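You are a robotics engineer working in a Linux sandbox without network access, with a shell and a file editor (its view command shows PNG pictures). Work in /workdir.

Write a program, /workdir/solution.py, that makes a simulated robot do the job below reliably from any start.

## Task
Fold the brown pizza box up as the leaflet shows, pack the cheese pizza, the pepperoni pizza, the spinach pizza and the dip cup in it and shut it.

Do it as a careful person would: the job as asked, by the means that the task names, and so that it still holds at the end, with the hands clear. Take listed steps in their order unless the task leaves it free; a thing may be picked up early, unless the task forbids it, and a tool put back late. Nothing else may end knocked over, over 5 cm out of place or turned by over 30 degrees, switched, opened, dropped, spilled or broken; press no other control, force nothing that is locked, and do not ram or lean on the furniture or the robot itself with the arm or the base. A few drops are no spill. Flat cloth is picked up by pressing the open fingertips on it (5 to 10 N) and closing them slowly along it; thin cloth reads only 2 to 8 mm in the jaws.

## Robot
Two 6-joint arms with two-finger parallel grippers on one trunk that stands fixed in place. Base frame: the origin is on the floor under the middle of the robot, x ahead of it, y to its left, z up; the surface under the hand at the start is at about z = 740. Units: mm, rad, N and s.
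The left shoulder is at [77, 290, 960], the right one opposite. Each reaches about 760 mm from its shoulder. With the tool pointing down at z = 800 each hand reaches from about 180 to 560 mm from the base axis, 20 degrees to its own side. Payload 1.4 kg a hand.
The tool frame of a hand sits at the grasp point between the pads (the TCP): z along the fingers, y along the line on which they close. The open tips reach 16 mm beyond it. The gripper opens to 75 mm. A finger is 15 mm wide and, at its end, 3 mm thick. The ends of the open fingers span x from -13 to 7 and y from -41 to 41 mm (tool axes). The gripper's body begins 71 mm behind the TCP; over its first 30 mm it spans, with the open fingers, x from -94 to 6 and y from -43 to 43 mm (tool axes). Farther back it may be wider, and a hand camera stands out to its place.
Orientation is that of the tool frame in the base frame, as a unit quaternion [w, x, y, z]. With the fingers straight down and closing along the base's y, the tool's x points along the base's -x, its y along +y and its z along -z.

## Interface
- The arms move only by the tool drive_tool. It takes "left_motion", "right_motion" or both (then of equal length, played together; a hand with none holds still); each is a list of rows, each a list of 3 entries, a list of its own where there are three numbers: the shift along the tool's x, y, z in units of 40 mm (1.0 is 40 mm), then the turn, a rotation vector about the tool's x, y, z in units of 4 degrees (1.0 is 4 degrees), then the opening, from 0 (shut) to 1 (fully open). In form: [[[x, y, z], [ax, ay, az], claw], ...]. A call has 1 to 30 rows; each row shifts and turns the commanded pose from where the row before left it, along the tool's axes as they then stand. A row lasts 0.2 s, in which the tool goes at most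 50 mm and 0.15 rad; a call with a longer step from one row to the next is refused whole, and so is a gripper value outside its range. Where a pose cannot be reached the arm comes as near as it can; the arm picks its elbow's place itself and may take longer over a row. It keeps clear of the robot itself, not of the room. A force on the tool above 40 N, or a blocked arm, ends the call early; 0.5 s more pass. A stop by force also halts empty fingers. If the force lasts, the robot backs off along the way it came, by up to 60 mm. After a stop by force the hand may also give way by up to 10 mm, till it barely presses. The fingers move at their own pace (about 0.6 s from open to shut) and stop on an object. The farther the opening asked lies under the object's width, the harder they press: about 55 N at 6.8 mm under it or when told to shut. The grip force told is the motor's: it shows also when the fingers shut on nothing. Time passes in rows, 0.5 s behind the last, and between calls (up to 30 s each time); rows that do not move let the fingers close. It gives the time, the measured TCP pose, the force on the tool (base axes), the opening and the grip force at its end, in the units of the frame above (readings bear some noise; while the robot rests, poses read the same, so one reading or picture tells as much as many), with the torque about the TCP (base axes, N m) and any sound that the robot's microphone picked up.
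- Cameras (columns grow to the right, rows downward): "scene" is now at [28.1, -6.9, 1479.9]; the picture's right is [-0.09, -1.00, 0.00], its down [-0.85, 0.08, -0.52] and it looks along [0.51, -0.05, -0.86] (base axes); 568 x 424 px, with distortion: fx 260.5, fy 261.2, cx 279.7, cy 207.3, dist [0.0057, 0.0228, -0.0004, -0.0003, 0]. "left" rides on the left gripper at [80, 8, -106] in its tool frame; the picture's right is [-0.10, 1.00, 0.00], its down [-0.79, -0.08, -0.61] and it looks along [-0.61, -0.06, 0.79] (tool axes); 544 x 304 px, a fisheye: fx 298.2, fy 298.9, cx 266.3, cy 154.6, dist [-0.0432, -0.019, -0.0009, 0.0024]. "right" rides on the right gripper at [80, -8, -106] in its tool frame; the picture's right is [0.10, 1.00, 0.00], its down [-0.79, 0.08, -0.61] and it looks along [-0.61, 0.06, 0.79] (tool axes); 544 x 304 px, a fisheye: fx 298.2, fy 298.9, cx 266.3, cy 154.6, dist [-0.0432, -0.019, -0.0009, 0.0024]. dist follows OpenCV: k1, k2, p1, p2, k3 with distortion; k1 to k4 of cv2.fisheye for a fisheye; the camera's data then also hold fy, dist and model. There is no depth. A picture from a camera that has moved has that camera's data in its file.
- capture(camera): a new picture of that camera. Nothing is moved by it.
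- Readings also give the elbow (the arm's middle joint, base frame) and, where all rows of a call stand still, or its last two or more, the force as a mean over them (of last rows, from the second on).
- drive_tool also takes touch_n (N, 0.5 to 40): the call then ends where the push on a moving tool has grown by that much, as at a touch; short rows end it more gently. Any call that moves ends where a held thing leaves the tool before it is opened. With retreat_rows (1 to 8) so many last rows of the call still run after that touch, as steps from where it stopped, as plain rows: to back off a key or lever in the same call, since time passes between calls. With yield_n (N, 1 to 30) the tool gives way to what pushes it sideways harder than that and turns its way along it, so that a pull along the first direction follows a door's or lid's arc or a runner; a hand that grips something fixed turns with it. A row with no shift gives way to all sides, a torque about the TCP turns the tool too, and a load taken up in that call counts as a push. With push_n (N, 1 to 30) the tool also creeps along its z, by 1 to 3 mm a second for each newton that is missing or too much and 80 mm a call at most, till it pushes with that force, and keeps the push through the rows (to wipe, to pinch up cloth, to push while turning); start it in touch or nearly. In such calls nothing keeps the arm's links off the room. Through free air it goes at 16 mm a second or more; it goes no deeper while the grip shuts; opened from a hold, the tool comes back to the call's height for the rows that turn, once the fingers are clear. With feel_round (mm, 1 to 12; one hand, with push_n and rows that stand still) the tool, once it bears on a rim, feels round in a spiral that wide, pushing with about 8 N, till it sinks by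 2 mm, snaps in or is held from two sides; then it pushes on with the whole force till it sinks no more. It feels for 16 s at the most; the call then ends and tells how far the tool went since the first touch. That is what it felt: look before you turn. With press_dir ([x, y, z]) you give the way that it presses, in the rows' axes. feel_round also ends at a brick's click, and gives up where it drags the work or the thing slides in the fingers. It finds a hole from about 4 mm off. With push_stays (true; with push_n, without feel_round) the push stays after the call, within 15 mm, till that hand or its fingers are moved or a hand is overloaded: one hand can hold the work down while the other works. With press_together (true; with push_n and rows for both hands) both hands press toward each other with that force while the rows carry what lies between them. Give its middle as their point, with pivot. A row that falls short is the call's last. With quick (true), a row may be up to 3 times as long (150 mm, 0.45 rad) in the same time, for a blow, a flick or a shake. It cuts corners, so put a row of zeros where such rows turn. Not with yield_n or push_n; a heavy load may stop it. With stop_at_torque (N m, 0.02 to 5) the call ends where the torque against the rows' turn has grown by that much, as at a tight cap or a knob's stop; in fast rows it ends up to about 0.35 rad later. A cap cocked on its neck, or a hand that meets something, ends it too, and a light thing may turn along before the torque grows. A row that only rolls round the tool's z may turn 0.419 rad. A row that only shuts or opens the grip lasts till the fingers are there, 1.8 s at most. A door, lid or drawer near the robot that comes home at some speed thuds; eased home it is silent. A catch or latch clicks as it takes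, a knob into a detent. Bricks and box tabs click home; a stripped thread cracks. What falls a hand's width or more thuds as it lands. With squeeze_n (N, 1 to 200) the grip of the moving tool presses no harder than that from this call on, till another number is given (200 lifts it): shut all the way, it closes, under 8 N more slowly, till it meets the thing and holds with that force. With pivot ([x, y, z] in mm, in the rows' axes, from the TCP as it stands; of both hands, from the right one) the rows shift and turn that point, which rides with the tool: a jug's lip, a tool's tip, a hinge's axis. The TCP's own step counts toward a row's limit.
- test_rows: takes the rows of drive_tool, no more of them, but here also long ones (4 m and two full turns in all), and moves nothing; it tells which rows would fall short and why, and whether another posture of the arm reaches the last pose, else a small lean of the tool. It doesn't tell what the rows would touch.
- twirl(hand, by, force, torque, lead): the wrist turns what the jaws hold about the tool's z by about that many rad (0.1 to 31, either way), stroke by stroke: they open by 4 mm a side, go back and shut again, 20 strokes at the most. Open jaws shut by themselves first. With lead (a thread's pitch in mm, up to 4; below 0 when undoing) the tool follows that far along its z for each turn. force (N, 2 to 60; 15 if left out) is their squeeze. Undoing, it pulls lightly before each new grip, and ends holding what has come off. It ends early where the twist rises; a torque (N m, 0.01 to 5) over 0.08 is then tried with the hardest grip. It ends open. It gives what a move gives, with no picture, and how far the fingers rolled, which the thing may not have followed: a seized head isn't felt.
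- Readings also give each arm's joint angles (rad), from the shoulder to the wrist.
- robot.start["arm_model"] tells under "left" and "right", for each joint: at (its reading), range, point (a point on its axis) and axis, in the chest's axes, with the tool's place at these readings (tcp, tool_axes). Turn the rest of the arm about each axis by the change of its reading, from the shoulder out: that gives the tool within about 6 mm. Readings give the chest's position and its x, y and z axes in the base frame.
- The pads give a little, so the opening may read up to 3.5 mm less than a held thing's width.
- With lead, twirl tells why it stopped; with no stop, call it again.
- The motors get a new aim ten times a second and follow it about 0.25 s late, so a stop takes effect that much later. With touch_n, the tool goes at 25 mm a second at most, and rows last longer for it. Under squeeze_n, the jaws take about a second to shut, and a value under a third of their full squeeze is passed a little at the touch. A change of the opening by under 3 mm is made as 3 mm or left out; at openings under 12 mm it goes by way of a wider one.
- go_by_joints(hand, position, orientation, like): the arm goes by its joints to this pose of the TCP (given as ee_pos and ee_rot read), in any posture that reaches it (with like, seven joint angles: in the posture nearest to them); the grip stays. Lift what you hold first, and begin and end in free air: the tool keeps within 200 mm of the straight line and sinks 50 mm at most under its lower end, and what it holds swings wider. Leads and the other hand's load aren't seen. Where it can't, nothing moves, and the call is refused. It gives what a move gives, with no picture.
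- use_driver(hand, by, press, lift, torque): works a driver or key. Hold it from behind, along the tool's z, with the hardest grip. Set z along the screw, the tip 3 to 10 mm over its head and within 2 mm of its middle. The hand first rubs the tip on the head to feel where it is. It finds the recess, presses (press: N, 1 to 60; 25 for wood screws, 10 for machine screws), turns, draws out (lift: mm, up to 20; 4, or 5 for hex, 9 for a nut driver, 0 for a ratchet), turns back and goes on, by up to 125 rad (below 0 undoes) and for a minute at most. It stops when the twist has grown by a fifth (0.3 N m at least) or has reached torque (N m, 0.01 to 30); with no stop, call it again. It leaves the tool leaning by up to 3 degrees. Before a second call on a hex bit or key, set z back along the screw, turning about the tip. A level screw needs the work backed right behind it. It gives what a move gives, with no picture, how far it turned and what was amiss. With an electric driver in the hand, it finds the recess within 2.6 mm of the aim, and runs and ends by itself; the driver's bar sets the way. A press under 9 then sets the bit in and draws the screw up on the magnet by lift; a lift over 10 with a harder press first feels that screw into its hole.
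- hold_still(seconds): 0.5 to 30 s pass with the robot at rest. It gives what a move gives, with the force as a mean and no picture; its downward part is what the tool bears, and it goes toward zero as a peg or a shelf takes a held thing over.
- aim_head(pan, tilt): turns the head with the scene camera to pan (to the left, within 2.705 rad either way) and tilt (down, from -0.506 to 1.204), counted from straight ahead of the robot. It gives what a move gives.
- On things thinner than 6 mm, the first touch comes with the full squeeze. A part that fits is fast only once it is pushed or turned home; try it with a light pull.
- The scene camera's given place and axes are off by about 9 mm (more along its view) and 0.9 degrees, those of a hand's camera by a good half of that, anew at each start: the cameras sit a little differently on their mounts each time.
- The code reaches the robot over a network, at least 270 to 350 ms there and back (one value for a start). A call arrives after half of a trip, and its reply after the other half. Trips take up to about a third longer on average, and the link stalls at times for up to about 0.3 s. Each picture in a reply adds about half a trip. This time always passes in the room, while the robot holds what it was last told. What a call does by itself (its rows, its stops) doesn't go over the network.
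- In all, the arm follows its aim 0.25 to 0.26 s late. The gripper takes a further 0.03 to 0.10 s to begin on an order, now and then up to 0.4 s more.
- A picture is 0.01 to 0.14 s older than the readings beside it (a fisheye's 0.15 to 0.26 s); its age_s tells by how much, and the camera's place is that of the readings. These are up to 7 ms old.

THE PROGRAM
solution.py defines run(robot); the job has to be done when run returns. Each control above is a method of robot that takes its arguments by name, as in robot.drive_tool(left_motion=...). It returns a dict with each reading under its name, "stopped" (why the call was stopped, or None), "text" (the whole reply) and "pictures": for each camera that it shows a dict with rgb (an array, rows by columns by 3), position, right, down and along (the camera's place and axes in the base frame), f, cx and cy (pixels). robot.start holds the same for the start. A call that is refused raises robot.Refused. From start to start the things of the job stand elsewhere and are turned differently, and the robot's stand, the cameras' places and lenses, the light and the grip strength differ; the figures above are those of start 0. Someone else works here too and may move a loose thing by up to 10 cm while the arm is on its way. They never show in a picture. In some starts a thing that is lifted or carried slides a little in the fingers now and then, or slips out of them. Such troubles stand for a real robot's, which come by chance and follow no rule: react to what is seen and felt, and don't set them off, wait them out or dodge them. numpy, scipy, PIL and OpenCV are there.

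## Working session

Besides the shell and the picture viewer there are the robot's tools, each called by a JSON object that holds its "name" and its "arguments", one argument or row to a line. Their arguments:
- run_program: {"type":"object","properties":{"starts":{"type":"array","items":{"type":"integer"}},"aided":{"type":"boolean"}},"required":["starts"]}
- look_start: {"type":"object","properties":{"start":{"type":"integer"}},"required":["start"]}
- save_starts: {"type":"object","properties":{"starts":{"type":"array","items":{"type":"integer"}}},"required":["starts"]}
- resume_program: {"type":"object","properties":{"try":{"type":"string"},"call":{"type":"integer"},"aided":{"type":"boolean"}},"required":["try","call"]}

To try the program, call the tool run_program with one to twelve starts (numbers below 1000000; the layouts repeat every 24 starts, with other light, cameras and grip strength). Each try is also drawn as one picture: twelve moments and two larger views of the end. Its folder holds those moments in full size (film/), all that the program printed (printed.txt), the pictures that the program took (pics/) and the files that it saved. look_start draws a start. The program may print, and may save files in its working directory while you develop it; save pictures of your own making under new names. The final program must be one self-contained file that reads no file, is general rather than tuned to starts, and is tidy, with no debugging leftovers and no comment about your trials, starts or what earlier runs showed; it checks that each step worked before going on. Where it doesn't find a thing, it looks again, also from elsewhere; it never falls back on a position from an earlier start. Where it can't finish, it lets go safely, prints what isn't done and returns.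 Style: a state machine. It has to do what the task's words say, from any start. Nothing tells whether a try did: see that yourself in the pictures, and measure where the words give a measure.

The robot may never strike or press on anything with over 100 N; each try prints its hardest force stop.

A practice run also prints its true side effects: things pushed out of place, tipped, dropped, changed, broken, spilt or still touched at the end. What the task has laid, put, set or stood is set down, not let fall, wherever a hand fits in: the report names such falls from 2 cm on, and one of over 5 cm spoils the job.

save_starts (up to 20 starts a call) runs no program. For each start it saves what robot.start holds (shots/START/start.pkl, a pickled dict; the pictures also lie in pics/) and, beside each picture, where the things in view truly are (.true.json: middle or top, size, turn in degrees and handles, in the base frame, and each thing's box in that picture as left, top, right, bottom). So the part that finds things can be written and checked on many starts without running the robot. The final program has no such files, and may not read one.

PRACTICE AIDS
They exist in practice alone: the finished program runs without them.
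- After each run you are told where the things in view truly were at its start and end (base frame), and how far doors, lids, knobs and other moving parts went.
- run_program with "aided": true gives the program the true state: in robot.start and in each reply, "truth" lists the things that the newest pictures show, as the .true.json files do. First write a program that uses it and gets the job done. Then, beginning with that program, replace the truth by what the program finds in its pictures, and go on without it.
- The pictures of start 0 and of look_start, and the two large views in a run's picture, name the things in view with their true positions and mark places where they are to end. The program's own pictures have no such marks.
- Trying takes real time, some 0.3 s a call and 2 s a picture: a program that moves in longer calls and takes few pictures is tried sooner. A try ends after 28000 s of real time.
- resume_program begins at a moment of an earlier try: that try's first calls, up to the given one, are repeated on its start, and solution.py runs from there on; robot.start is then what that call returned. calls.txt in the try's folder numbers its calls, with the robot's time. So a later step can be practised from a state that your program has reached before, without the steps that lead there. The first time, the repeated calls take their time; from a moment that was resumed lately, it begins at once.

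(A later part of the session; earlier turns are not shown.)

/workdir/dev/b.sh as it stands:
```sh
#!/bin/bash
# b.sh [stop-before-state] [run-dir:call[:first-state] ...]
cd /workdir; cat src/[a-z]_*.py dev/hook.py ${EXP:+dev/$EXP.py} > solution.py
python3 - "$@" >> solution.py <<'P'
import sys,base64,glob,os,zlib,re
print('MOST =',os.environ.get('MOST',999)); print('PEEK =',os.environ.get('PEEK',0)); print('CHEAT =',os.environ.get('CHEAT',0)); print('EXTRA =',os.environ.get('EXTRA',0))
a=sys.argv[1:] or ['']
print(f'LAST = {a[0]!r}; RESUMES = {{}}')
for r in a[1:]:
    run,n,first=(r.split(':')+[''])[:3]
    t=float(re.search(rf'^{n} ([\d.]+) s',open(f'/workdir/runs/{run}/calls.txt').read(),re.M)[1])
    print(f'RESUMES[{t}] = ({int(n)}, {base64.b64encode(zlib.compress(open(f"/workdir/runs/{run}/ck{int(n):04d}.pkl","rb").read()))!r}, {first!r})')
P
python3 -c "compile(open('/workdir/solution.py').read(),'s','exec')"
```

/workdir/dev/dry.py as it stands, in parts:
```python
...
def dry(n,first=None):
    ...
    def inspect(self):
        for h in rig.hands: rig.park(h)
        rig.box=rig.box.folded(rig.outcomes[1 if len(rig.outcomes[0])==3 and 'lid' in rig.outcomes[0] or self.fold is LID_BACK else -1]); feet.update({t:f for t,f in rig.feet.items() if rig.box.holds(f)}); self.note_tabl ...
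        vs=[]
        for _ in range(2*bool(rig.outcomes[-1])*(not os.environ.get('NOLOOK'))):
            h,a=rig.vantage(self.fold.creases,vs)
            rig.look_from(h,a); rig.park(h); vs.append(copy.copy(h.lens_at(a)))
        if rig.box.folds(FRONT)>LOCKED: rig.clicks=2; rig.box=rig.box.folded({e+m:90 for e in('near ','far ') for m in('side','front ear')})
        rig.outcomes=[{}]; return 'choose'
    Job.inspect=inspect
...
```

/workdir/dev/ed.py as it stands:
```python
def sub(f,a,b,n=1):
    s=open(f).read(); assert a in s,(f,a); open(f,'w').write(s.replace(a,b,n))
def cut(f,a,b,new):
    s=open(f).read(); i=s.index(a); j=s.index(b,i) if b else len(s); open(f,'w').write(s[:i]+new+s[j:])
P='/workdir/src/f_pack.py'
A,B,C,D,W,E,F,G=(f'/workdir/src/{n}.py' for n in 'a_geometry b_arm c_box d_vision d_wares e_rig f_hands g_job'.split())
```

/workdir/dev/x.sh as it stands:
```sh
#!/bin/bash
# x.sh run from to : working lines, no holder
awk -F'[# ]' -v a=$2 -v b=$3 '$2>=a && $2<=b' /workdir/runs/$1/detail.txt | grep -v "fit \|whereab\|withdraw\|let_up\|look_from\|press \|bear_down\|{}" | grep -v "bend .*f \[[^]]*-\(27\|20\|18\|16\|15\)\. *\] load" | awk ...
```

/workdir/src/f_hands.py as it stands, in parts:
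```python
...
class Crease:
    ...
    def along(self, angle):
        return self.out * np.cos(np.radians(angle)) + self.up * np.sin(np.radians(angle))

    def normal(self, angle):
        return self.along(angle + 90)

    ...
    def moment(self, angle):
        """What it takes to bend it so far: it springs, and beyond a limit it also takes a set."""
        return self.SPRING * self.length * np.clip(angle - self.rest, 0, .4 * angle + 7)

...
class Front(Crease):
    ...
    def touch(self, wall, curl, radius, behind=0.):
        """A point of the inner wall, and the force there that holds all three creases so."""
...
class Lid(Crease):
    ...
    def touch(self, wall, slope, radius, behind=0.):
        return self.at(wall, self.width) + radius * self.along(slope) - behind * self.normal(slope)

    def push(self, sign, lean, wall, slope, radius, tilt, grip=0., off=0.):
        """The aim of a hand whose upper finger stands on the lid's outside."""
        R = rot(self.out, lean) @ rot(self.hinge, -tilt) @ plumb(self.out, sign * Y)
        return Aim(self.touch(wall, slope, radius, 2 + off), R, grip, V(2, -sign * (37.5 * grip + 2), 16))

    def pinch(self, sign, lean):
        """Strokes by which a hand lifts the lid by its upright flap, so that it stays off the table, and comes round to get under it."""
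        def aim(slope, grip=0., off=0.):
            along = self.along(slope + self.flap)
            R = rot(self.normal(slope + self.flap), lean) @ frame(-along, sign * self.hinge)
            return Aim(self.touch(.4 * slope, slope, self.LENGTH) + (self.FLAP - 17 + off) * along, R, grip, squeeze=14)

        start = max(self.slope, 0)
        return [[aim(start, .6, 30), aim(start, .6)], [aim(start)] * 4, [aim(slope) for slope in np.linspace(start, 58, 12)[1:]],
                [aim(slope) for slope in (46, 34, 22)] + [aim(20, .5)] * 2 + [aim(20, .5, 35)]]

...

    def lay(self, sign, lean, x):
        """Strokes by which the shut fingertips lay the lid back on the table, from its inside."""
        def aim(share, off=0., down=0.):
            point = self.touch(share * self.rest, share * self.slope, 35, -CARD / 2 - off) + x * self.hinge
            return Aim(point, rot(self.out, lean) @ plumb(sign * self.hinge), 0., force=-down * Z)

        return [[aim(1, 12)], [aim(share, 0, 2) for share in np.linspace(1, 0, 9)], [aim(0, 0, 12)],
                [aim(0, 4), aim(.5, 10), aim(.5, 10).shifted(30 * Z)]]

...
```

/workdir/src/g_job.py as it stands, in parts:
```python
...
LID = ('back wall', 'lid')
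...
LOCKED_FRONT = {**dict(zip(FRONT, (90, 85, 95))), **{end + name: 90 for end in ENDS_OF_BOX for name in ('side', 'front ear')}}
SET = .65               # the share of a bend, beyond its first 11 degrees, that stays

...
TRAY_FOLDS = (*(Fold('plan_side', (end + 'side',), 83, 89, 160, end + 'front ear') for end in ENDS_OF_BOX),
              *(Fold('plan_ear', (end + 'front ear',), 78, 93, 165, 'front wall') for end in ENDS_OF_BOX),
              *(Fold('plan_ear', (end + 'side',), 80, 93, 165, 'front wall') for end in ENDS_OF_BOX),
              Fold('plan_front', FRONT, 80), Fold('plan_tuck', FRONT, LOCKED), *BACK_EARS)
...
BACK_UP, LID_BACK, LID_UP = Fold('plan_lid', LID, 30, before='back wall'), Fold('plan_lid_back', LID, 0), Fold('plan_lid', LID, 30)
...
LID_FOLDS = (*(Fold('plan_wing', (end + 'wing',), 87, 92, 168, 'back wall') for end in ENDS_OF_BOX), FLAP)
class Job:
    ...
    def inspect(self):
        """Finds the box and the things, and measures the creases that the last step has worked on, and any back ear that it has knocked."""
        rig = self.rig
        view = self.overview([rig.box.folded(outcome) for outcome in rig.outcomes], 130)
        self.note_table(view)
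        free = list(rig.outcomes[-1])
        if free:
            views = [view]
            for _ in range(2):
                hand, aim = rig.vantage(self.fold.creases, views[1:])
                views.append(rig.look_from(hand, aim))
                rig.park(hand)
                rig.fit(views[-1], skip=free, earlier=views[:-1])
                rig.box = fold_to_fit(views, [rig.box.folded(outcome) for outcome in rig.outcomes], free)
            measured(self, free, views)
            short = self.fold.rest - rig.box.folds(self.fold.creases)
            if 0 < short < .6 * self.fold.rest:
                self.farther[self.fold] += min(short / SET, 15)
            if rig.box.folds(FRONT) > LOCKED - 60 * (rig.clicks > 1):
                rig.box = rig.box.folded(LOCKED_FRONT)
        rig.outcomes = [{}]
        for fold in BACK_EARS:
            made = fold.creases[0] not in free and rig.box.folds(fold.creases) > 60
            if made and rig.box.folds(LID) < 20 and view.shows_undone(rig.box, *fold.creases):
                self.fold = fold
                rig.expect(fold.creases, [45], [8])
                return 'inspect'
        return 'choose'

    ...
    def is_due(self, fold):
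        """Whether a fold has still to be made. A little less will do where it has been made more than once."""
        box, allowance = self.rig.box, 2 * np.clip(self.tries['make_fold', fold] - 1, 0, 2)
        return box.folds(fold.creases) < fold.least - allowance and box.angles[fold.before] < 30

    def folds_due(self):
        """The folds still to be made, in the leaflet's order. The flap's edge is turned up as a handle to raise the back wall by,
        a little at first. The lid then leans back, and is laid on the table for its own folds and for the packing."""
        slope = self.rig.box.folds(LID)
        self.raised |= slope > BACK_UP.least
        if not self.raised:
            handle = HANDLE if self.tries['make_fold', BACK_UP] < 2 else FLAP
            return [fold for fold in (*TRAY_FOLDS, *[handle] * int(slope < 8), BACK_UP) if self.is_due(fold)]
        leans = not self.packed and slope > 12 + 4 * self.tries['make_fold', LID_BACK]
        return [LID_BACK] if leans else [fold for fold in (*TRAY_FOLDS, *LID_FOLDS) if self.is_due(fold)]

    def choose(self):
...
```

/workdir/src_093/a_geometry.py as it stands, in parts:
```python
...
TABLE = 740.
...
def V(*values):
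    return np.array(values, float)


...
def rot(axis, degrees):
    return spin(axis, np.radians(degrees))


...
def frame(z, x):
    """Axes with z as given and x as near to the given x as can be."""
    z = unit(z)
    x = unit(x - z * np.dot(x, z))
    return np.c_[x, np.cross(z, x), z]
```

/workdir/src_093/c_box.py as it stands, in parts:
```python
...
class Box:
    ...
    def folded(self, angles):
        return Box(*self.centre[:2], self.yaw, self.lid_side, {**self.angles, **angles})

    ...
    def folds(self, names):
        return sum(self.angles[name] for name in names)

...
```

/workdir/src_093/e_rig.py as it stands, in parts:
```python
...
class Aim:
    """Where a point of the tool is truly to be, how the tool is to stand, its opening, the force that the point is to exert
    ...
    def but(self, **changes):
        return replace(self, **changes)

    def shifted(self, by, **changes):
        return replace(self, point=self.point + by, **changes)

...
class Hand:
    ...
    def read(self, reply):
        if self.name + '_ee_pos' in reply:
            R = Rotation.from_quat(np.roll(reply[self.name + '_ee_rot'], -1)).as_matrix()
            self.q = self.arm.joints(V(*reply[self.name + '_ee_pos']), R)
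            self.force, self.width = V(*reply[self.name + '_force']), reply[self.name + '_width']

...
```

View /workdir/runs/095_start1200/film.png

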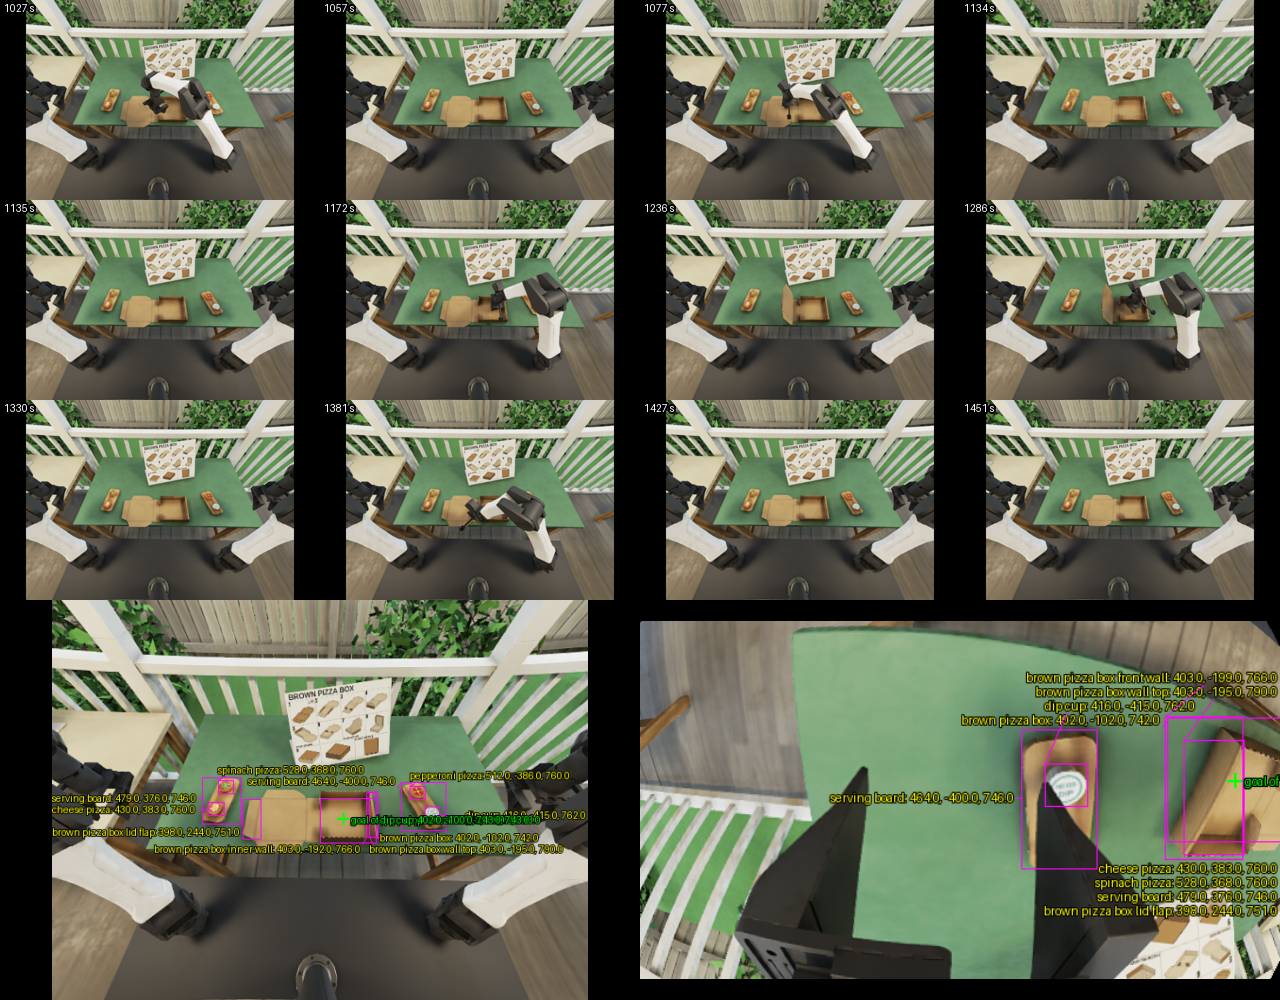

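```bash
cd /workdir && python3 - <<'EOF'
exec(open('dev/ed.py').read())
cut(F,"    def pinch(self, sign, lean):","    def lay(self, sign, lean, x):",'''    def on_flap(self, slope, off=0., behind=0.):
        """A point of the flap, when the lid has been lifted by it to that slope."""
        tilt = slope + self.flap
        return self.touch(.4 * slope, slope, self.LENGTH) + (self.FLAP - 17 + off) * self.along(tilt) - behind * self.normal(tilt)

    def pinch(self, sign, lean):
        """Strokes by which a hand lifts the lid by its upright flap, so that it stays off the table."""
        def aim(slope, grip=0., off=0.):
            R = rot(self.normal(slope + self.flap), lean) @ frame(-self.along(slope + self.flap), sign * self.hinge)
            return Aim(self.on_flap(slope, off), R, grip, squeeze=14)

        start = max(self.slope, 0)
        return [[aim(start, .6, 30), aim(start, .6)], [aim(start)] * 4, [aim(slope) for slope in np.linspace(start, 58, 12)[1:]],
                [aim(slope) for slope in (46, 34, 22)] + [aim(20, .5)] * 2 + [aim(20, .5, 35)]]

    def wedge(self, sign, lean):
        """Strokes by which the shut fingers do the same from under a flap that is all but straight."""
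        def aim(slope):
            return self.push(sign, lean, 0, 0, 0, np.interp(slope, (0, 14), (38, 62))).but(point=self.on_flap(slope, 0, 2))

        low = aim(0).but(point=V(*aim(0).point[:2], TABLE + 6))
        return [[low.shifted(28 * self.out)], [low], [aim(slope) for slope in np.linspace(0, 58, 16)[1:]],
                [aim(slope) for slope in (46, 34, 22, 14)] + [aim(10).shifted(35 * self.out)]]

    def lift(self, sign, lean):
        """Strokes by which a hand takes the lid off the table, gets under it, slides down past its crease
        and brings the back wall upright."""
        def aim(wall, slope, radius, bears=1):
            tilt = np.interp(slope, (30, 58), (38, 62))
            under = (self.LENGTH - radius) * np.tan(np.radians(max(102 - tilt - slope, 0)))
            pushed = self.push(roll, 0, wall, slope, radius, tilt, off=min(under, 25))
            return pushed.but(force=bears * self.normal(slope) * self.moment(wall) / (radius + self.width))

        def way(*marks):
            return [aim(*mark) for a, b in zip(marks, marks[1:]) for mark in np.linspace(a, b, 6)[1:]]

        taking = self.pinch(sign, lean) if self.flap > 40 else self.wedge(sign, lean)
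        roll, under, raised, near = np.sign(taking[0][0].R[:, 1] @ self.out), (5, 11, 163), (30, 58, 163), (50, 61, -2)
        first, back = aim(*under, 0), [aim(wall, wall + 11, -4, 0) for wall in (80, 65, 50)]
        beyond = first.shifted((105 - .8 * self.flap) * self.out)
        return [*(taking if self.slope < 14 else []), [beyond.shifted(130 * Z), beyond, first], way(under, raised),
                way(raised, (37, 62, 90), near), way(near, (70, 81, -6), (93, 104, -6)), back + [back[-1].shifted(150 * self.out + 50 * Z)]]

''')
EOF
ls runs/095_start1200/ck*; PEEK=2 MOST=7 dev/b.sh '' 095_start1200:375 && echo built; head -3 runs/095_start1200/calls.txt; grep -n "^37[45] " runs/095_start1200/calls.txt | cut -c1-100
```

```text
runs/095_start1200/ck0324.pkl
runs/095_start1200/ck0335.pkl
runs/095_start1200/ck0375.pkl
runs/095_start1200/ck0409.pkl
runs/095_start1200/ck0438.pkl
runs/095_start1200/ck0474.pkl
built
1 1.4 s aim_head
2 5.7 s drive_tool
3 6.7 s go_by_joints
374:374 1153.5 s capture
375:375 1158.1 s drive_tool
```

```bash
cd /workdir && PEEK=2 MOST=13 dev/b.sh '' 091_start1200:324:choose && echo built
```

```text
built
```

{"name": "resume_program", "arguments": {
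  "try": "091_start1200",
  "call": 324,
  "aided": true
}}

```text
start 1200: the program ran to its end; ended at 1384 s after 120 calls; force stops 0; side effects: none; picture: runs/096_start1200/film.png
truly, at the start (base frame, mm): brown pizza box middle [489.0, -39.0, 741.0], turned 17.0 degrees; cheese pizza middle [430.0, 383.0, 760.0], turned -99.0 degrees; brown pizza box inside top [489.0, -37.0, 743.0], turned 17.0 degrees; pepperoni pizza middle [512.0, -386.0, 760.0], turned 147.0 degrees; spinach pizza middle [528.0, 368.0, 760.0], turned -19.0 degrees; dip cup middle [416.0, -415.0, 762.0], turned 107.0 degrees; brown pizza box left front ear middle [414.0, -189.0, 741.0], turned to -0.0 degrees (shut 90.0, open 0.0); brown pizza box left lid wing middle [318.0, 160.0, 741.0], turned to 0.0 degrees (shut 90.0, open 0.0); brown pizza box left back ear middle [344.0, 43.0, 741.0], turned to 0.0 degrees (shut 90.0, open 0.0); brown pizza box left side middle [378.0, -72.0, 741.0], turned to 0.0 degrees (shut 90.0, open 0.0); brown pizza box lid middle [420.0, 187.0, 741.0], turned to 0.0 degrees (shut 90.0, open 0.0); brown pizza box back wall middle [454.0, 77.0, 741.0], turned to -0.0 degrees (shut 90.0, open 0.0); brown pizza box front wall middle [524.0, -154.0, 741.0], turned to -0.0 degrees (shut 90.0, open 0.0); brown pizza box wall top middle [532.0, -181.0, 741.0], turned to -0.0 degrees (shut 90.0, open 0.0); brown pizza box inner wall middle [540.0, -206.0, 741.0], turned to 0.0 degrees (shut 90.0, open 0.0); brown pizza box lid flap middle [388.0, 294.0, 741.0], turned to 0.0 degrees (shut 90.0, open 0.0)
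truly, at the end (base frame, mm): brown pizza box middle [395.0, -93.0, 741.0], turned 0.0 degrees; cheese pizza middle [430.0, 383.0, 760.0], turned -99.0 degrees; brown pizza box inside top [395.0, -91.0, 743.0], turned 0.0 degrees; pepperoni pizza middle [512.0, -386.0, 760.0], turned 147.0 degrees; spinach pizza middle [528.0, 368.0, 760.0], turned -19.0 degrees; dip cup middle [416.0, -415.0, 762.0], turned 107.0 degrees; serving board middle [464.0, -400.0, 746.0], turned 107.0 degrees; serving board middle [479.0, 376.0, 746.0], turned -99.0 degrees; brown pizza box lid flap middle [392.0, 252.0, 757.0], turned to 25.6 degrees (shut 90.0, open 0.0); brown pizza box wall top middle [396.0, -186.0, 790.0], turned to 90.0 degrees (shut 90.0, open 0.0); brown pizza box front wall middle [396.0, -189.0, 766.0], turned to 89.4 degrees (shut 90.0, open 0.0); brown pizza box inner wall middle [395.0, -182.0, 766.0], turned to 89.2 degrees (shut 90.0, open 0.0)
truly, parts that move: brown pizza box left front ear turns from 90 (shut) to 0 (open) degrees: -0 at the start, -0 to 89.6 on the way, 89.6 at the end; brown pizza box left lid wing turns from 90 (shut) to 0 (open) degrees: 0 at the start, 0 to 0.1 on the way, 0.1 at the end; brown pizza box left back ear turns from 90 (shut) to 0 (open) degrees: 0 at the start, 0 to 91.4 on the way, 88.1 at the end; brown pizza box left side turns from 90 (shut) to 0 (open) degrees: 0 at the start, 0 to 89.2 on the way, 89.2 at the end; brown pizza box lid turns from 90 (shut) to 0 (open) degrees: 0 at the start, 0 to 21.2 on the way, 2.1 at the end; brown pizza box back wall turns from 90 (shut) to 0 (open) degrees: -0 at the start, -0.9 to 90.6 on the way, 0 at the end; brown pizza box front wall turns from 90 (shut) to 0 (open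) degrees: -0 at the start, -0 to 89.4 on the way, 89.4 at the end; brown pizza box wall top turns from 90 (shut) to 0 (open) degrees: -0 at the start, -0 to 90 on the way, 90 at the end
[324 seat] [335 flap] got 26/26
[372 lid] got 41/40 7/7
[416 lid_back] got 1/0 1/2
[444 wing]
```

```bash
cd /workdir && W=130 dev/x.sh 096_start1200 335 444 | grep -v "place\|land"; export OMP_NUM_THREADS=1; (NOLOOK=1 FIRST=flap python3 dev/dry.py 13 15 21 > /tmp/d1.txt 2>&1 &  NOLOOK=1 FIRST=flap python3 dev/dry.py 18 19 9 > /tmp/d2.txt 2>&1; wait); cat /tmp/d1.txt /tmp/d2.txt | grep -v "^The box"
```

```text
#335 == flap t=1057
#335 team 1.4 left [-30 375 0] [0.26, -0.19, -0.95] holder [-40 195 3] [0.25, 0.25, -0.94]
#346 l [-30 374.9 -0.4] off [-4.5 2.8 -0.2] f [0 0 -7] load [0.5 -1 -7.7] F [-4.5 -0.1 8.6]
#347 stroke {near back ear: 88, near side: 89, far back ear: 85, far side: 89}
#348 l [-30 366.9 -0.4] off [-7.3 -7.6 -0] f [-1.3 -22.5 -7] load [-0.2 -19.6 -7] F [-2.4 15.4 6.7]
#350 l [-30 379.1 14.3] off [-4.9 -2 0.3] f [0 0 0] load [0.3 0.8 -2.3] F [1.5 -0.7 0]
#351 stroke {flap: 13}
#352 l [-30 378.9 -0.4] off [-9.4 -0.4 -0.4] f [0 0 -7] load [1.7 0 -9.9] F [-1.2 0 7.4]
#354 l [-30 366.5 -0.4] off [-10.4 3.6 -0.2] f [-0.7 -12 -7] load [1.4 -13.5 -11.3] F [-1.4 10.5 11.5]
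#356 l [-30 355.5 20.4] off [-9.1 -6.9 0.2] f [-0.6 -9 7] load [1.6 -6.3 3.8] F [0.6 7.3 -2.4]
#357 stroke {flap: 46}
#360 l [-30 371.5 20.6] off [-6.9 -0.6 -4] f [0 0 -7] load [-0.7 0.9 5.7] F [0.5 -0.7 -2.9]
#372 got 26/26
#372 {flap: 26, wall top: 90, front wall: 89, inner wall: 89}
#372 == lid t=1153
#372 team 1.0 left [0 376.7 6] [0.25, -0.6, -0.76] holder [0 4 3] [0.25, 0.25, -0.94]
#380 l [0 376.7 6] off [-3 2.8 0.2] f [0 0 0] load [1.4 -3.5 -2.4] F [-0.4 0.1 1.6]
#382 l [0 348.7 6] off [-5.4 4.6 -3.4] f [0 0 0] load [1.4 -5.3 -3] F [1 6.7 -1.2]
#385 l [0 242.1 197.7] off [-3.2 -0.4 -1.7] f [0 0 0] load [-0.6 0.9 0.2] F [3.1 4.1 -0.6]
#386 stroke {flap: 28, lid: 21, back wall: 34}
#388 l [0 379.1 48.1] off [-1.6 -2.2 0.3] f [0 0 0] load [-2.4 1.2 0.6] F [-3.4 -3.3 1.5]
#389 stroke {flap: 26, lid: 6, back wall: 10}
#392 l [0 309.4 10.3] off [-6.4 2.9 -2.2] f [0 0 0] load [1.2 -2.5 -0.3] F [2.1 7.9 -1]
#393 stroke {flap: 46, back wall: 7}
#395 l [0 226.1 162.6] off [-3.4 0.3 -6] f [0 -0.4 0.2] load [-1.4 5.1 5.1] F [2.7 1.9 -0.5]
#396 stroke {flap: 26, lid: 19, back wall: 35}
#398 l [0 128.1 35.4] off [-7 0 -0.5] f [0 -2.5 1.4] load [0.7 -0.2 2.1] F [-4.8 7 5.2]
#399 stroke {lid: 7, back wall: 45}
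#400 l [0 97.5 43.9] off [-6.8 -3.7 4.8] f [0 -4.9 -1.2] load [0.1 0.4 -3.4] F [-1.6 11.2 5.3]
#401 stroke {near back ear: 90, back wall: 90, far back ear: 90}
#404 l [0 277.1 83.6] off [-2 -0.6 -3.5] f [0 0 0] load [-4.2 6.3 4.4] F [1.5 -0.1 -3.5]
#416 got 41/40 7/7
#416 == lid_back t=1301
#416 team 1.1 left [0 146.2 67.7] [0.25, 0.0, -0.97] holder [-40 0 3] [0.25, -0.0, -0.97]
#424 l [0 146.2 67.7] off [-4.6 -1.8 0.1] f [0 0 0] load [1.5 0.8 0.6] F [-1.3 0.2 2]
#425 stroke {near front ear: 90, near back ear: 88, back wall: 40, far back ear: 85}
#426 l [0 179.4 3] off [-6.1 -0.2 -0.7] f [0 0 -2] load [1.1 0.9 0.8] F [-1.4 0.7 4.3]
#427 stroke {lid: 0, back wall: 0}
#428 l [0 179.4 3] off [-6.5 0.8 -2] f [0 0 -12] load [0.7 1 -7] F [-3.9 0.3 14.9]
#432 l [0 168.7 72.9] off [-4.2 -1.5 -4.4] f [0 0 0] load [0 2 9.6] F [1 0.2 -2.6]
#444 got 1/0 1/2
#444 == wing t=1384
13 238.0 shift[ 410. -102.] flap1.6 lid1.2 lid_back1.2 wing4.8 wing4.5 flap1.4 h63 pack(0.7,0) h66 pack(0.5,0) h65 pack(3.0,22) h68 pack(2.6,0) lid4.9 shut press_lid t=813 cpu=92
15 242.0 shift[ 410. -144.] flap2.0 lid1.2 lid_back1.2 wing5.0 wing4.7 flap1.4 h58 pack(1.6,12) h67 pack(1.1,0) h66 pack(3.7,22) h64 pack(2.4,30) lid5.6 shut press_lid t=810 cpu=113
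21 267.59999999999997 shift[380.  84.] flap1.6 lid1.2 lid_back1.2 wing3.9 wing3.4 flap1.4 h66 pack(0.7,0) h62 pack(0.0,0) h66 pack(3.0,0) h65 pack(1.6,22) lid5.0 shut press_lid t=815 cpu=71
18 219.59999999999997 shift[ 395. -138.] flap1.9 lid1.2 lid_back1.2 wing4.5 wing4.8 flap1.4 h64 pack(1.5,12) h67 pack(0.8,0) h65 pack(3.3,22) h65 pack(2.6,22) lid5.4 shut press_lid t=811 cpu=135
19 330.0 shift[ 395. -156.] flap2.1 lid1.2 lid_back1.2 wing5.9 wing3.4 flap1.4 shift[ 432. -138.] h64 pack(1.2,12) h67 pack(2.8,0) h64 pack(4.6,30) h63 pack(2.4,30) lid5.6 shut press_lid t=846 cpu=67
9 326.0 shift[395. -84.] flap1.6 lid1.2 lid_back1.2 wing5.1 wing3.4 flap1.4 shift[428. -84.] h65 pack(3.0,22) h67 pack(0.1,0) h63 pack(3.5,22) h67 pack(2.6,12) lid5.0 shut press_lid t=843 cpu=69
```

```bash
cd /workdir && python3 - <<'EOF'
exec(open('dev/ed.py').read())
sub(G,'''                rig.box = rig.box.folded(LOCKED_FRONT)
''','''                rig.box = rig.box.folded(LOCKED_FRONT)
            if rig.box.folds(LID) < 4 + 3 * self.tries['make_fold', LID_BACK]:
                rig.box = rig.box.folded(FLAT_LID)
''')
sub(G,"SET = .65 ","FLAT_LID = dict.fromkeys(LID, 0)\nSET = .65 ")
sub(G,'''        leans = not self.packed and slope > 12 + 4 * self.tries['make_fold', LID_BACK]
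        return [LID_BACK] if leans else [fold for fold in (*TRAY_FOLDS, *LID_FOLDS) if self.is_due(fold)]
''','''        return [LID_BACK] if slope and not self.packed else [fold for fold in (*TRAY_FOLDS, *LID_FOLDS) if self.is_due(fold)]
''')
sub(G,"*[handle] * int(slope < 8), BACK_UP)","*([] if slope else [handle]), BACK_UP)")
sub('/workdir/dev/dry.py',"        rig.outcomes=[{}]; return 'choose'","        if rig.box.folds(LID)<7: rig.box=rig.box.folded(FLAT_LID)\n        rig.outcomes=[{}]; return 'choose'")
EOF
export OMP_NUM_THREADS=1; NOLOOK=1 FIRST=flap python3 dev/dry.py 3; dev/b.sh && echo built
```

```text
The box is folded, packed and shut.
3 270.0 shift[380.   6.] flap2.1 lid1.3 lid_back1.2 wing3.0 wing5.4 shift[395. -84.] flap1.4 h55 pack(0.0,0) h64 pack(0.4,0) h66 pack(2.8,12) h66 pack(2.2,0) lid5.0 shut press_lid t=860 cpu=37
built
```

{"name": "run_program", "arguments": {
  "starts": [2400,2402,2405,2406,2408,2409,2411,2412,2414,2420,2422,2423],
  "aided": true
}}

```text
start 2400: the program ran to its end; ended at 2299 s after 745 calls; force stops 0; side effects: none; picture: runs/097_start2400/film.png
truly, at the start (base frame, mm): brown pizza box middle [489.0, -39.0, 741.0], turned 17.0 degrees; cheese pizza middle [430.0, 383.0, 760.0], turned -99.0 degrees; brown pizza box inside top [489.0, -37.0, 743.0], turned 17.0 degrees; pepperoni pizza middle [512.0, -386.0, 760.0], turned 147.0 degrees; spinach pizza middle [528.0, 368.0, 760.0], turned -19.0 degrees; dip cup middle [416.0, -415.0, 762.0], turned 107.0 degrees; brown pizza box left lid wing middle [318.0, 160.0, 741.0], turned to 0.0 degrees (shut 90.0, open 0.0); brown pizza box lid middle [420.0, 187.0, 741.0], turned to 0.0 degrees (shut 90.0, open 0.0); brown pizza box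 left back ear middle [344.0, 43.0, 741.0], turned to 0.0 degrees (shut 90.0, open 0.0); brown pizza box back wall middle [454.0, 77.0, 741.0], turned to -0.0 degrees (shut 90.0, open 0.0); brown pizza box lid flap middle [388.0, 294.0, 741.0], turned to 0.0 degrees (shut 90.0, open 0.0); brown pizza box right lid wing middle [521.0, 221.0, 741.0], turned to 0.0 degrees (shut 90.0, open 0.0); brown pizza box right back ear middle [565.0, 110.0, 741.0], turned to 0.0 degrees (shut 90.0, open 0.0); brown pizza box left side middle [378.0, -72.0, 741.0], turned to 0.0 degrees (shut 90.0, open 0.0); serving board middle [479.0, 376.0, 746.0], turned -99.0 degrees; serving board middle [464.0, -400.0, 746.0], turned 107.0 degrees
truly, at the end (base frame, mm): brown pizza box middle [391.0, -90.0, 741.0], turned 1.0 degrees; cheese pizza middle [350.0, -47.0, 751.0], turned -144.0 degrees; pepperoni pizza middle [351.0, -131.0, 751.0], turned -157.0 degrees; spinach pizza middle [436.0, -44.0, 751.0], turned -119.0 degrees; serving board middle [464.0, -400.0, 746.0], turned 107.0 degrees; serving board middle [479.0, 376.0, 746.0], turned -99.0 degrees; brown pizza box wall top middle [392.0, -183.0, 790.0], turned to 79.7 degrees (shut 90.0, open 0.0); brown pizza box front wall middle [393.0, -187.0, 766.0], turned to 89.5 degrees (shut 90.0, open 0.0); brown pizza box inner wall middle [392.0, -180.0, 767.0], turned to 99.3 degrees (shut 90.0, open 0.0); brown pizza box lid flap middle [392.0, -175.0, 765.0], turned to 85.7 degrees (shut 90.0, open 0.0)
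truly, parts that move: brown pizza box left lid wing turns from 90 (shut) to 0 (open) degrees: 0 at the start, 0 to 161.7 on the way, 95.9 at the end; brown pizza box lid turns from 90 (shut) to 0 (open) degrees: 0 at the start, -1.3 to 94 on the way, 94 at the end; brown pizza box left back ear turns from 90 (shut) to 0 (open) degrees: 0 at the start, -49.3 to 148.2 on the way, 89.6 at the end; brown pizza box back wall turns from 90 (shut) to 0 (open) degrees: -0 at the start, -0.7 to 90.6 on the way, 87.5 at the end; brown pizza box lid flap turns from 90 (shut) to 0 (open) degrees: 0 at the start, 0 to 106 on the way, 85.7 at the end; brown pizza box right lid wing turns from 90 (shut) to 0 (open) degrees: 0 at the start, 0 to 168.1 on the way, 100.2 at the end; brown pizza box right back ear turns from 90 (shut) to 0 (open) degrees: 0 at the start, -67.3 to 146.5 on the way, 89.4 at the end; brown pizza box left side turns from 90 (shut) to 0 (open) degrees: 0 at the start, 0 to 151.9 on the way, 89.5 at the end
[6 calibrate] [47 shift] [67 side] got 93/94 -39/-37 -36/-37
[108 side] got 91/90 -28/-26 -26/-26
[142 ear] got 92/88 91/92
[172 shift] [191 ear] got 85/84 91/91
[219 front] got 52/52 62/47 0/15
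[254 tuck] #269 heard: click, click
got 91/90 73/79 95/100
[283 seat] [293 ear] got 89/88
[321 ear] got 89/89
[348 flap] got 25/24
[380 lid] got 37/38 0/-1
[415 lid_back] got 0/0 1/0
[439 wing] got 75/76
[474 shift] [492 wing] got 102/101
[522 wing] got 97/96
[553 flap] got 60/60
[580 pack] [602 pack] [623 pack] [645 pack] [666 lid] got 37/40 3/0
[700 shut] got 90/87 94/91 42/88
[731 press_lid] got 95/88 88/94 45/86
[745 finish] The box is folded, packed and shut.
[745 None]

start 2402: the program ran to its end; ended at 2505 s after 802 calls; force stops 0; side effects: none; picture: runs/097_start2402/film.png
truly, at the start (base frame, mm): brown pizza box middle [403.0, -132.0, 741.0], turned 5.0 degrees; cheese pizza middle [681.0, 343.0, 760.0], turned 105.0 degrees; brown pizza box inside top [403.0, -131.0, 743.0], turned 5.0 degrees; pepperoni pizza middle [583.0, -446.0, 760.0], turned 89.0 degrees; spinach pizza middle [584.0, 317.0, 760.0], turned -175.0 degrees; dip cup middle [507.0, -380.0, 762.0], turned 49.0 degrees; brown pizza box left side middle [288.0, -142.0, 741.0], turned to 0.0 degrees (shut 90.0, open 0.0); brown pizza box left front ear middle [299.0, -264.0, 741.0], turned to -0.0 degrees (shut 90.0, open 0.0); brown pizza box left back ear middle [278.0, -23.0, 741.0], turned to 0.0 degrees (shut 90.0, open 0.0); brown pizza box front wall middle [414.0, -253.0, 741.0], turned to -0.0 degrees (shut 90.0, open 0.0); brown pizza box back wall middle [393.0, -12.0, 741.0], turned to -0.0 degrees (shut 90.0, open 0.0); brown pizza box wall top middle [416.0, -280.0, 741.0], turned to -0.0 degrees (shut 90.0, open 0.0); brown pizza box inner wall middle [419.0, -307.0, 741.0], turned to 0.0 degrees (shut 90.0, open 0.0); brown pizza box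 right side middle [519.0, -122.0, 741.0], turned to 0.0 degrees (shut 90.0, open 0.0); brown pizza box lid flap middle [373.0, 214.0, 741.0], turned to 0.0 degrees (shut 90.0, open 0.0); brown pizza box right front ear middle [529.0, -244.0, 741.0], turned to -0.0 degrees (shut 90.0, open 0.0)
truly, at the end (base frame, mm): brown pizza box middle [393.0, -82.0, 741.0], turned -1.0 degrees; cheese pizza middle [681.0, 343.0, 760.0], turned 105.0 degrees; brown pizza box inside top [393.0, -81.0, 743.0], turned -1.0 degrees; pepperoni pizza middle [583.0, -446.0, 760.0], turned 89.0 degrees; spinach pizza middle [584.0, 317.0, 760.0], turned -175.0 degrees; dip cup middle [507.0, -380.0, 762.0], turned 49.0 degrees; serving board middle [545.0, -413.0, 746.0], turned 49.0 degrees; brown pizza box lid flap middle [401.0, 262.0, 751.0], turned to 29.8 degrees (shut 90.0, open 0.0); brown pizza box wall top middle [391.0, -176.0, 790.0], turned to 80.0 degrees (shut 90.0, open 0.0); brown pizza box left front ear middle [328.0, -174.0, 766.0], turned to 89.9 degrees (shut 90.0, open 0.0); brown pizza box front wall middle [391.0, -179.0, 766.0], turned to 89.5 degrees (shut 90.0, open 0.0); brown pizza box inner wall middle [391.0, -172.0, 767.0], turned to 99.0 degrees (shut 90.0, open 0.0); brown pizza box left lid wing middle [301.0, 159.0, 757.0], turned to 55.6 degrees (shut 90.0, open 0.0); serving board middle [632.0, 330.0, 746.0], turned 105.0 degrees
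truly, parts that move: brown pizza box left side turns from 90 (shut) to 0 (open) degrees: 0 at the start, 0 to 151 on the way, 88.6 at the end; brown pizza box left front ear turns from 90 (shut) to 0 (open) degrees: -0 at the start, -46.2 to 150.8 on the way, 89.9 at the end; brown pizza box left back ear turns from 90 (shut) to 0 (open) degrees: 0 at the start, -46.2 to 149.4 on the way, 89.3 at the end; brown pizza box front wall turns from 90 (shut) to 0 (open) degrees: -0 at the start, -1.1 to 90.6 on the way, 89.5 at the end; brown pizza box back wall turns from 90 (shut) to 0 (open) degrees: -0 at the start, -0.2 to 85.8 on the way, 0.3 at the end; brown pizza box wall top turns from 90 (shut) to 0 (open) degrees: -0 at the start, -0 to 98.3 on the way, 80 at the end; brown pizza box inner wall turns from 90 (shut) to 0 (open) degrees: 0 at the start, 0 to 110.9 on the way, 99 at the end; brown pizza box right side turns from 90 (shut) to 0 (open) degrees: 0 at the start, 0 to 158.7 on the way, 88.7 at the end
[6 calibrate] [47 shift] [67 side] got 93/95 -40/-40 -39/-40
[106 side] got 90/90 -24/-24 -23/-24
[146 ear] got 96/93 92/92
[177 ear] got 87/86 90/90
[207 front] got 52/52 58/56 2/2
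[243 tuck] #259 heard: click, click
got 90/90 78/80 95/99
[274 seat] [285 ear] got 86/85
[311 ear] got 90/88
[338 flap] got 24/21
[370 lid] got 37/36 0/-1
[404 lid_back] got 1/0 0/0
[429 wing] got 94/92
[468 wing] make_fold: the finger has slipped off the card
got 1/0
[498 wing] make_fold: the finger has slipped off the card
got 0/0
[526 wing] make_fold: the finger has slipped off the card
got 1/1
[559 wing] make_fold: the finger has slipped off the card
got 0/0
[591 wing] make_fold: a move ended early: stopped in row 9 (left hand): the arm was blocked (hand on something outside); the commanded pose is now the measured one
got 1/3
[619 shift] [640 wing] make_fold: the finger has slipped off the card
got 37/37
[675 wing] make_fold: the finger has slipped off the card
got 40/37
[706 wing] make_fold: the finger has slipped off the card
got 54/56
got 9/10
[746 shift] [768 ear] got 91/89
[796 give_up] Not finished: the near wing is not folded, 4 things are not packed and the box is not shut
[802 None]

start 2405: the program ran to its end; ended at 2277 s after 736 calls; force stops 0; side effects: none; picture: runs/097_start2405/film.png
truly, at the start (base frame, mm): brown pizza box middle [475.0, -179.0, 741.0], turned -4.0 degrees; cheese pizza middle [622.0, 470.0, 760.0], turned -140.0 degrees; brown pizza box inside top [475.0, -178.0, 743.0], turned -4.0 degrees; pepperoni pizza middle [465.0, -477.0, 760.0], turned -20.0 degrees; spinach pizza middle [686.0, 393.0, 760.0], turned -60.0 degrees; dip cup middle [552.0, -427.0, 762.0], turned -60.0 degrees; brown pizza box left front ear middle [350.0, -293.0, 741.0], turned to -0.0 degrees (shut 90.0, open 0.0); brown pizza box left side middle [359.0, -170.0, 741.0], turned to 0.0 degrees (shut 90.0, open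 0.0); brown pizza box left lid wing middle [388.0, 68.0, 741.0], turned to 0.0 degrees (shut 90.0, open 0.0); brown pizza box left back ear middle [369.0, -51.0, 741.0], turned to 0.0 degrees (shut 90.0, open 0.0); brown pizza box front wall middle [465.0, -300.0, 741.0], turned to -0.0 degrees (shut 90.0, open 0.0); brown pizza box wall top middle [463.0, -327.0, 741.0], turned to -0.0 degrees (shut 90.0, open 0.0); brown pizza box inner wall middle [461.0, -354.0, 741.0], turned to 0.0 degrees (shut 90.0, open 0.0); brown pizza box lid middle [493.0, 56.0, 741.0], turned to 0.0 degrees (shut 90.0, open 0.0); brown pizza box back wall middle [484.0, -59.0, 741.0], turned to -0.0 degrees (shut 90.0, open 0.0); brown pizza box lid flap middle [502.0, 167.0, 741.0], turned to 0.0 degrees (shut 90.0, open 0.0)
truly, at the end (base frame, mm): brown pizza box middle [443.0, -100.0, 741.0], turned -1.0 degrees; cheese pizza middle [484.0, -57.0, 751.0], turned 133.0 degrees; brown pizza box inside top [443.0, -99.0, 743.0], turned -1.0 degrees; pepperoni pizza middle [398.0, -138.0, 751.0], turned 44.0 degrees; spinach pizza middle [395.0, -60.0, 751.0], turned -176.0 degrees; dip cup middle [484.0, -141.0, 753.0], turned -23.0 degrees; serving board middle [508.0, -452.0, 746.0], turned -60.0 degrees; brown pizza box wall top middle [441.0, -194.0, 790.0], turned to 80.8 degrees (shut 90.0, open 0.0); serving board middle [654.0, 431.0, 746.0], turned -140.0 degrees; brown pizza box front wall middle [441.0, -197.0, 766.0], turned to 89.5 degrees (shut 90.0, open 0.0); brown pizza box inner wall middle [441.0, -190.0, 767.0], turned to 98.3 degrees (shut 90.0, open 0.0); brown pizza box lid flap middle [441.0, -185.0, 768.0], turned to 86.6 degrees (shut 90.0, open 0.0)
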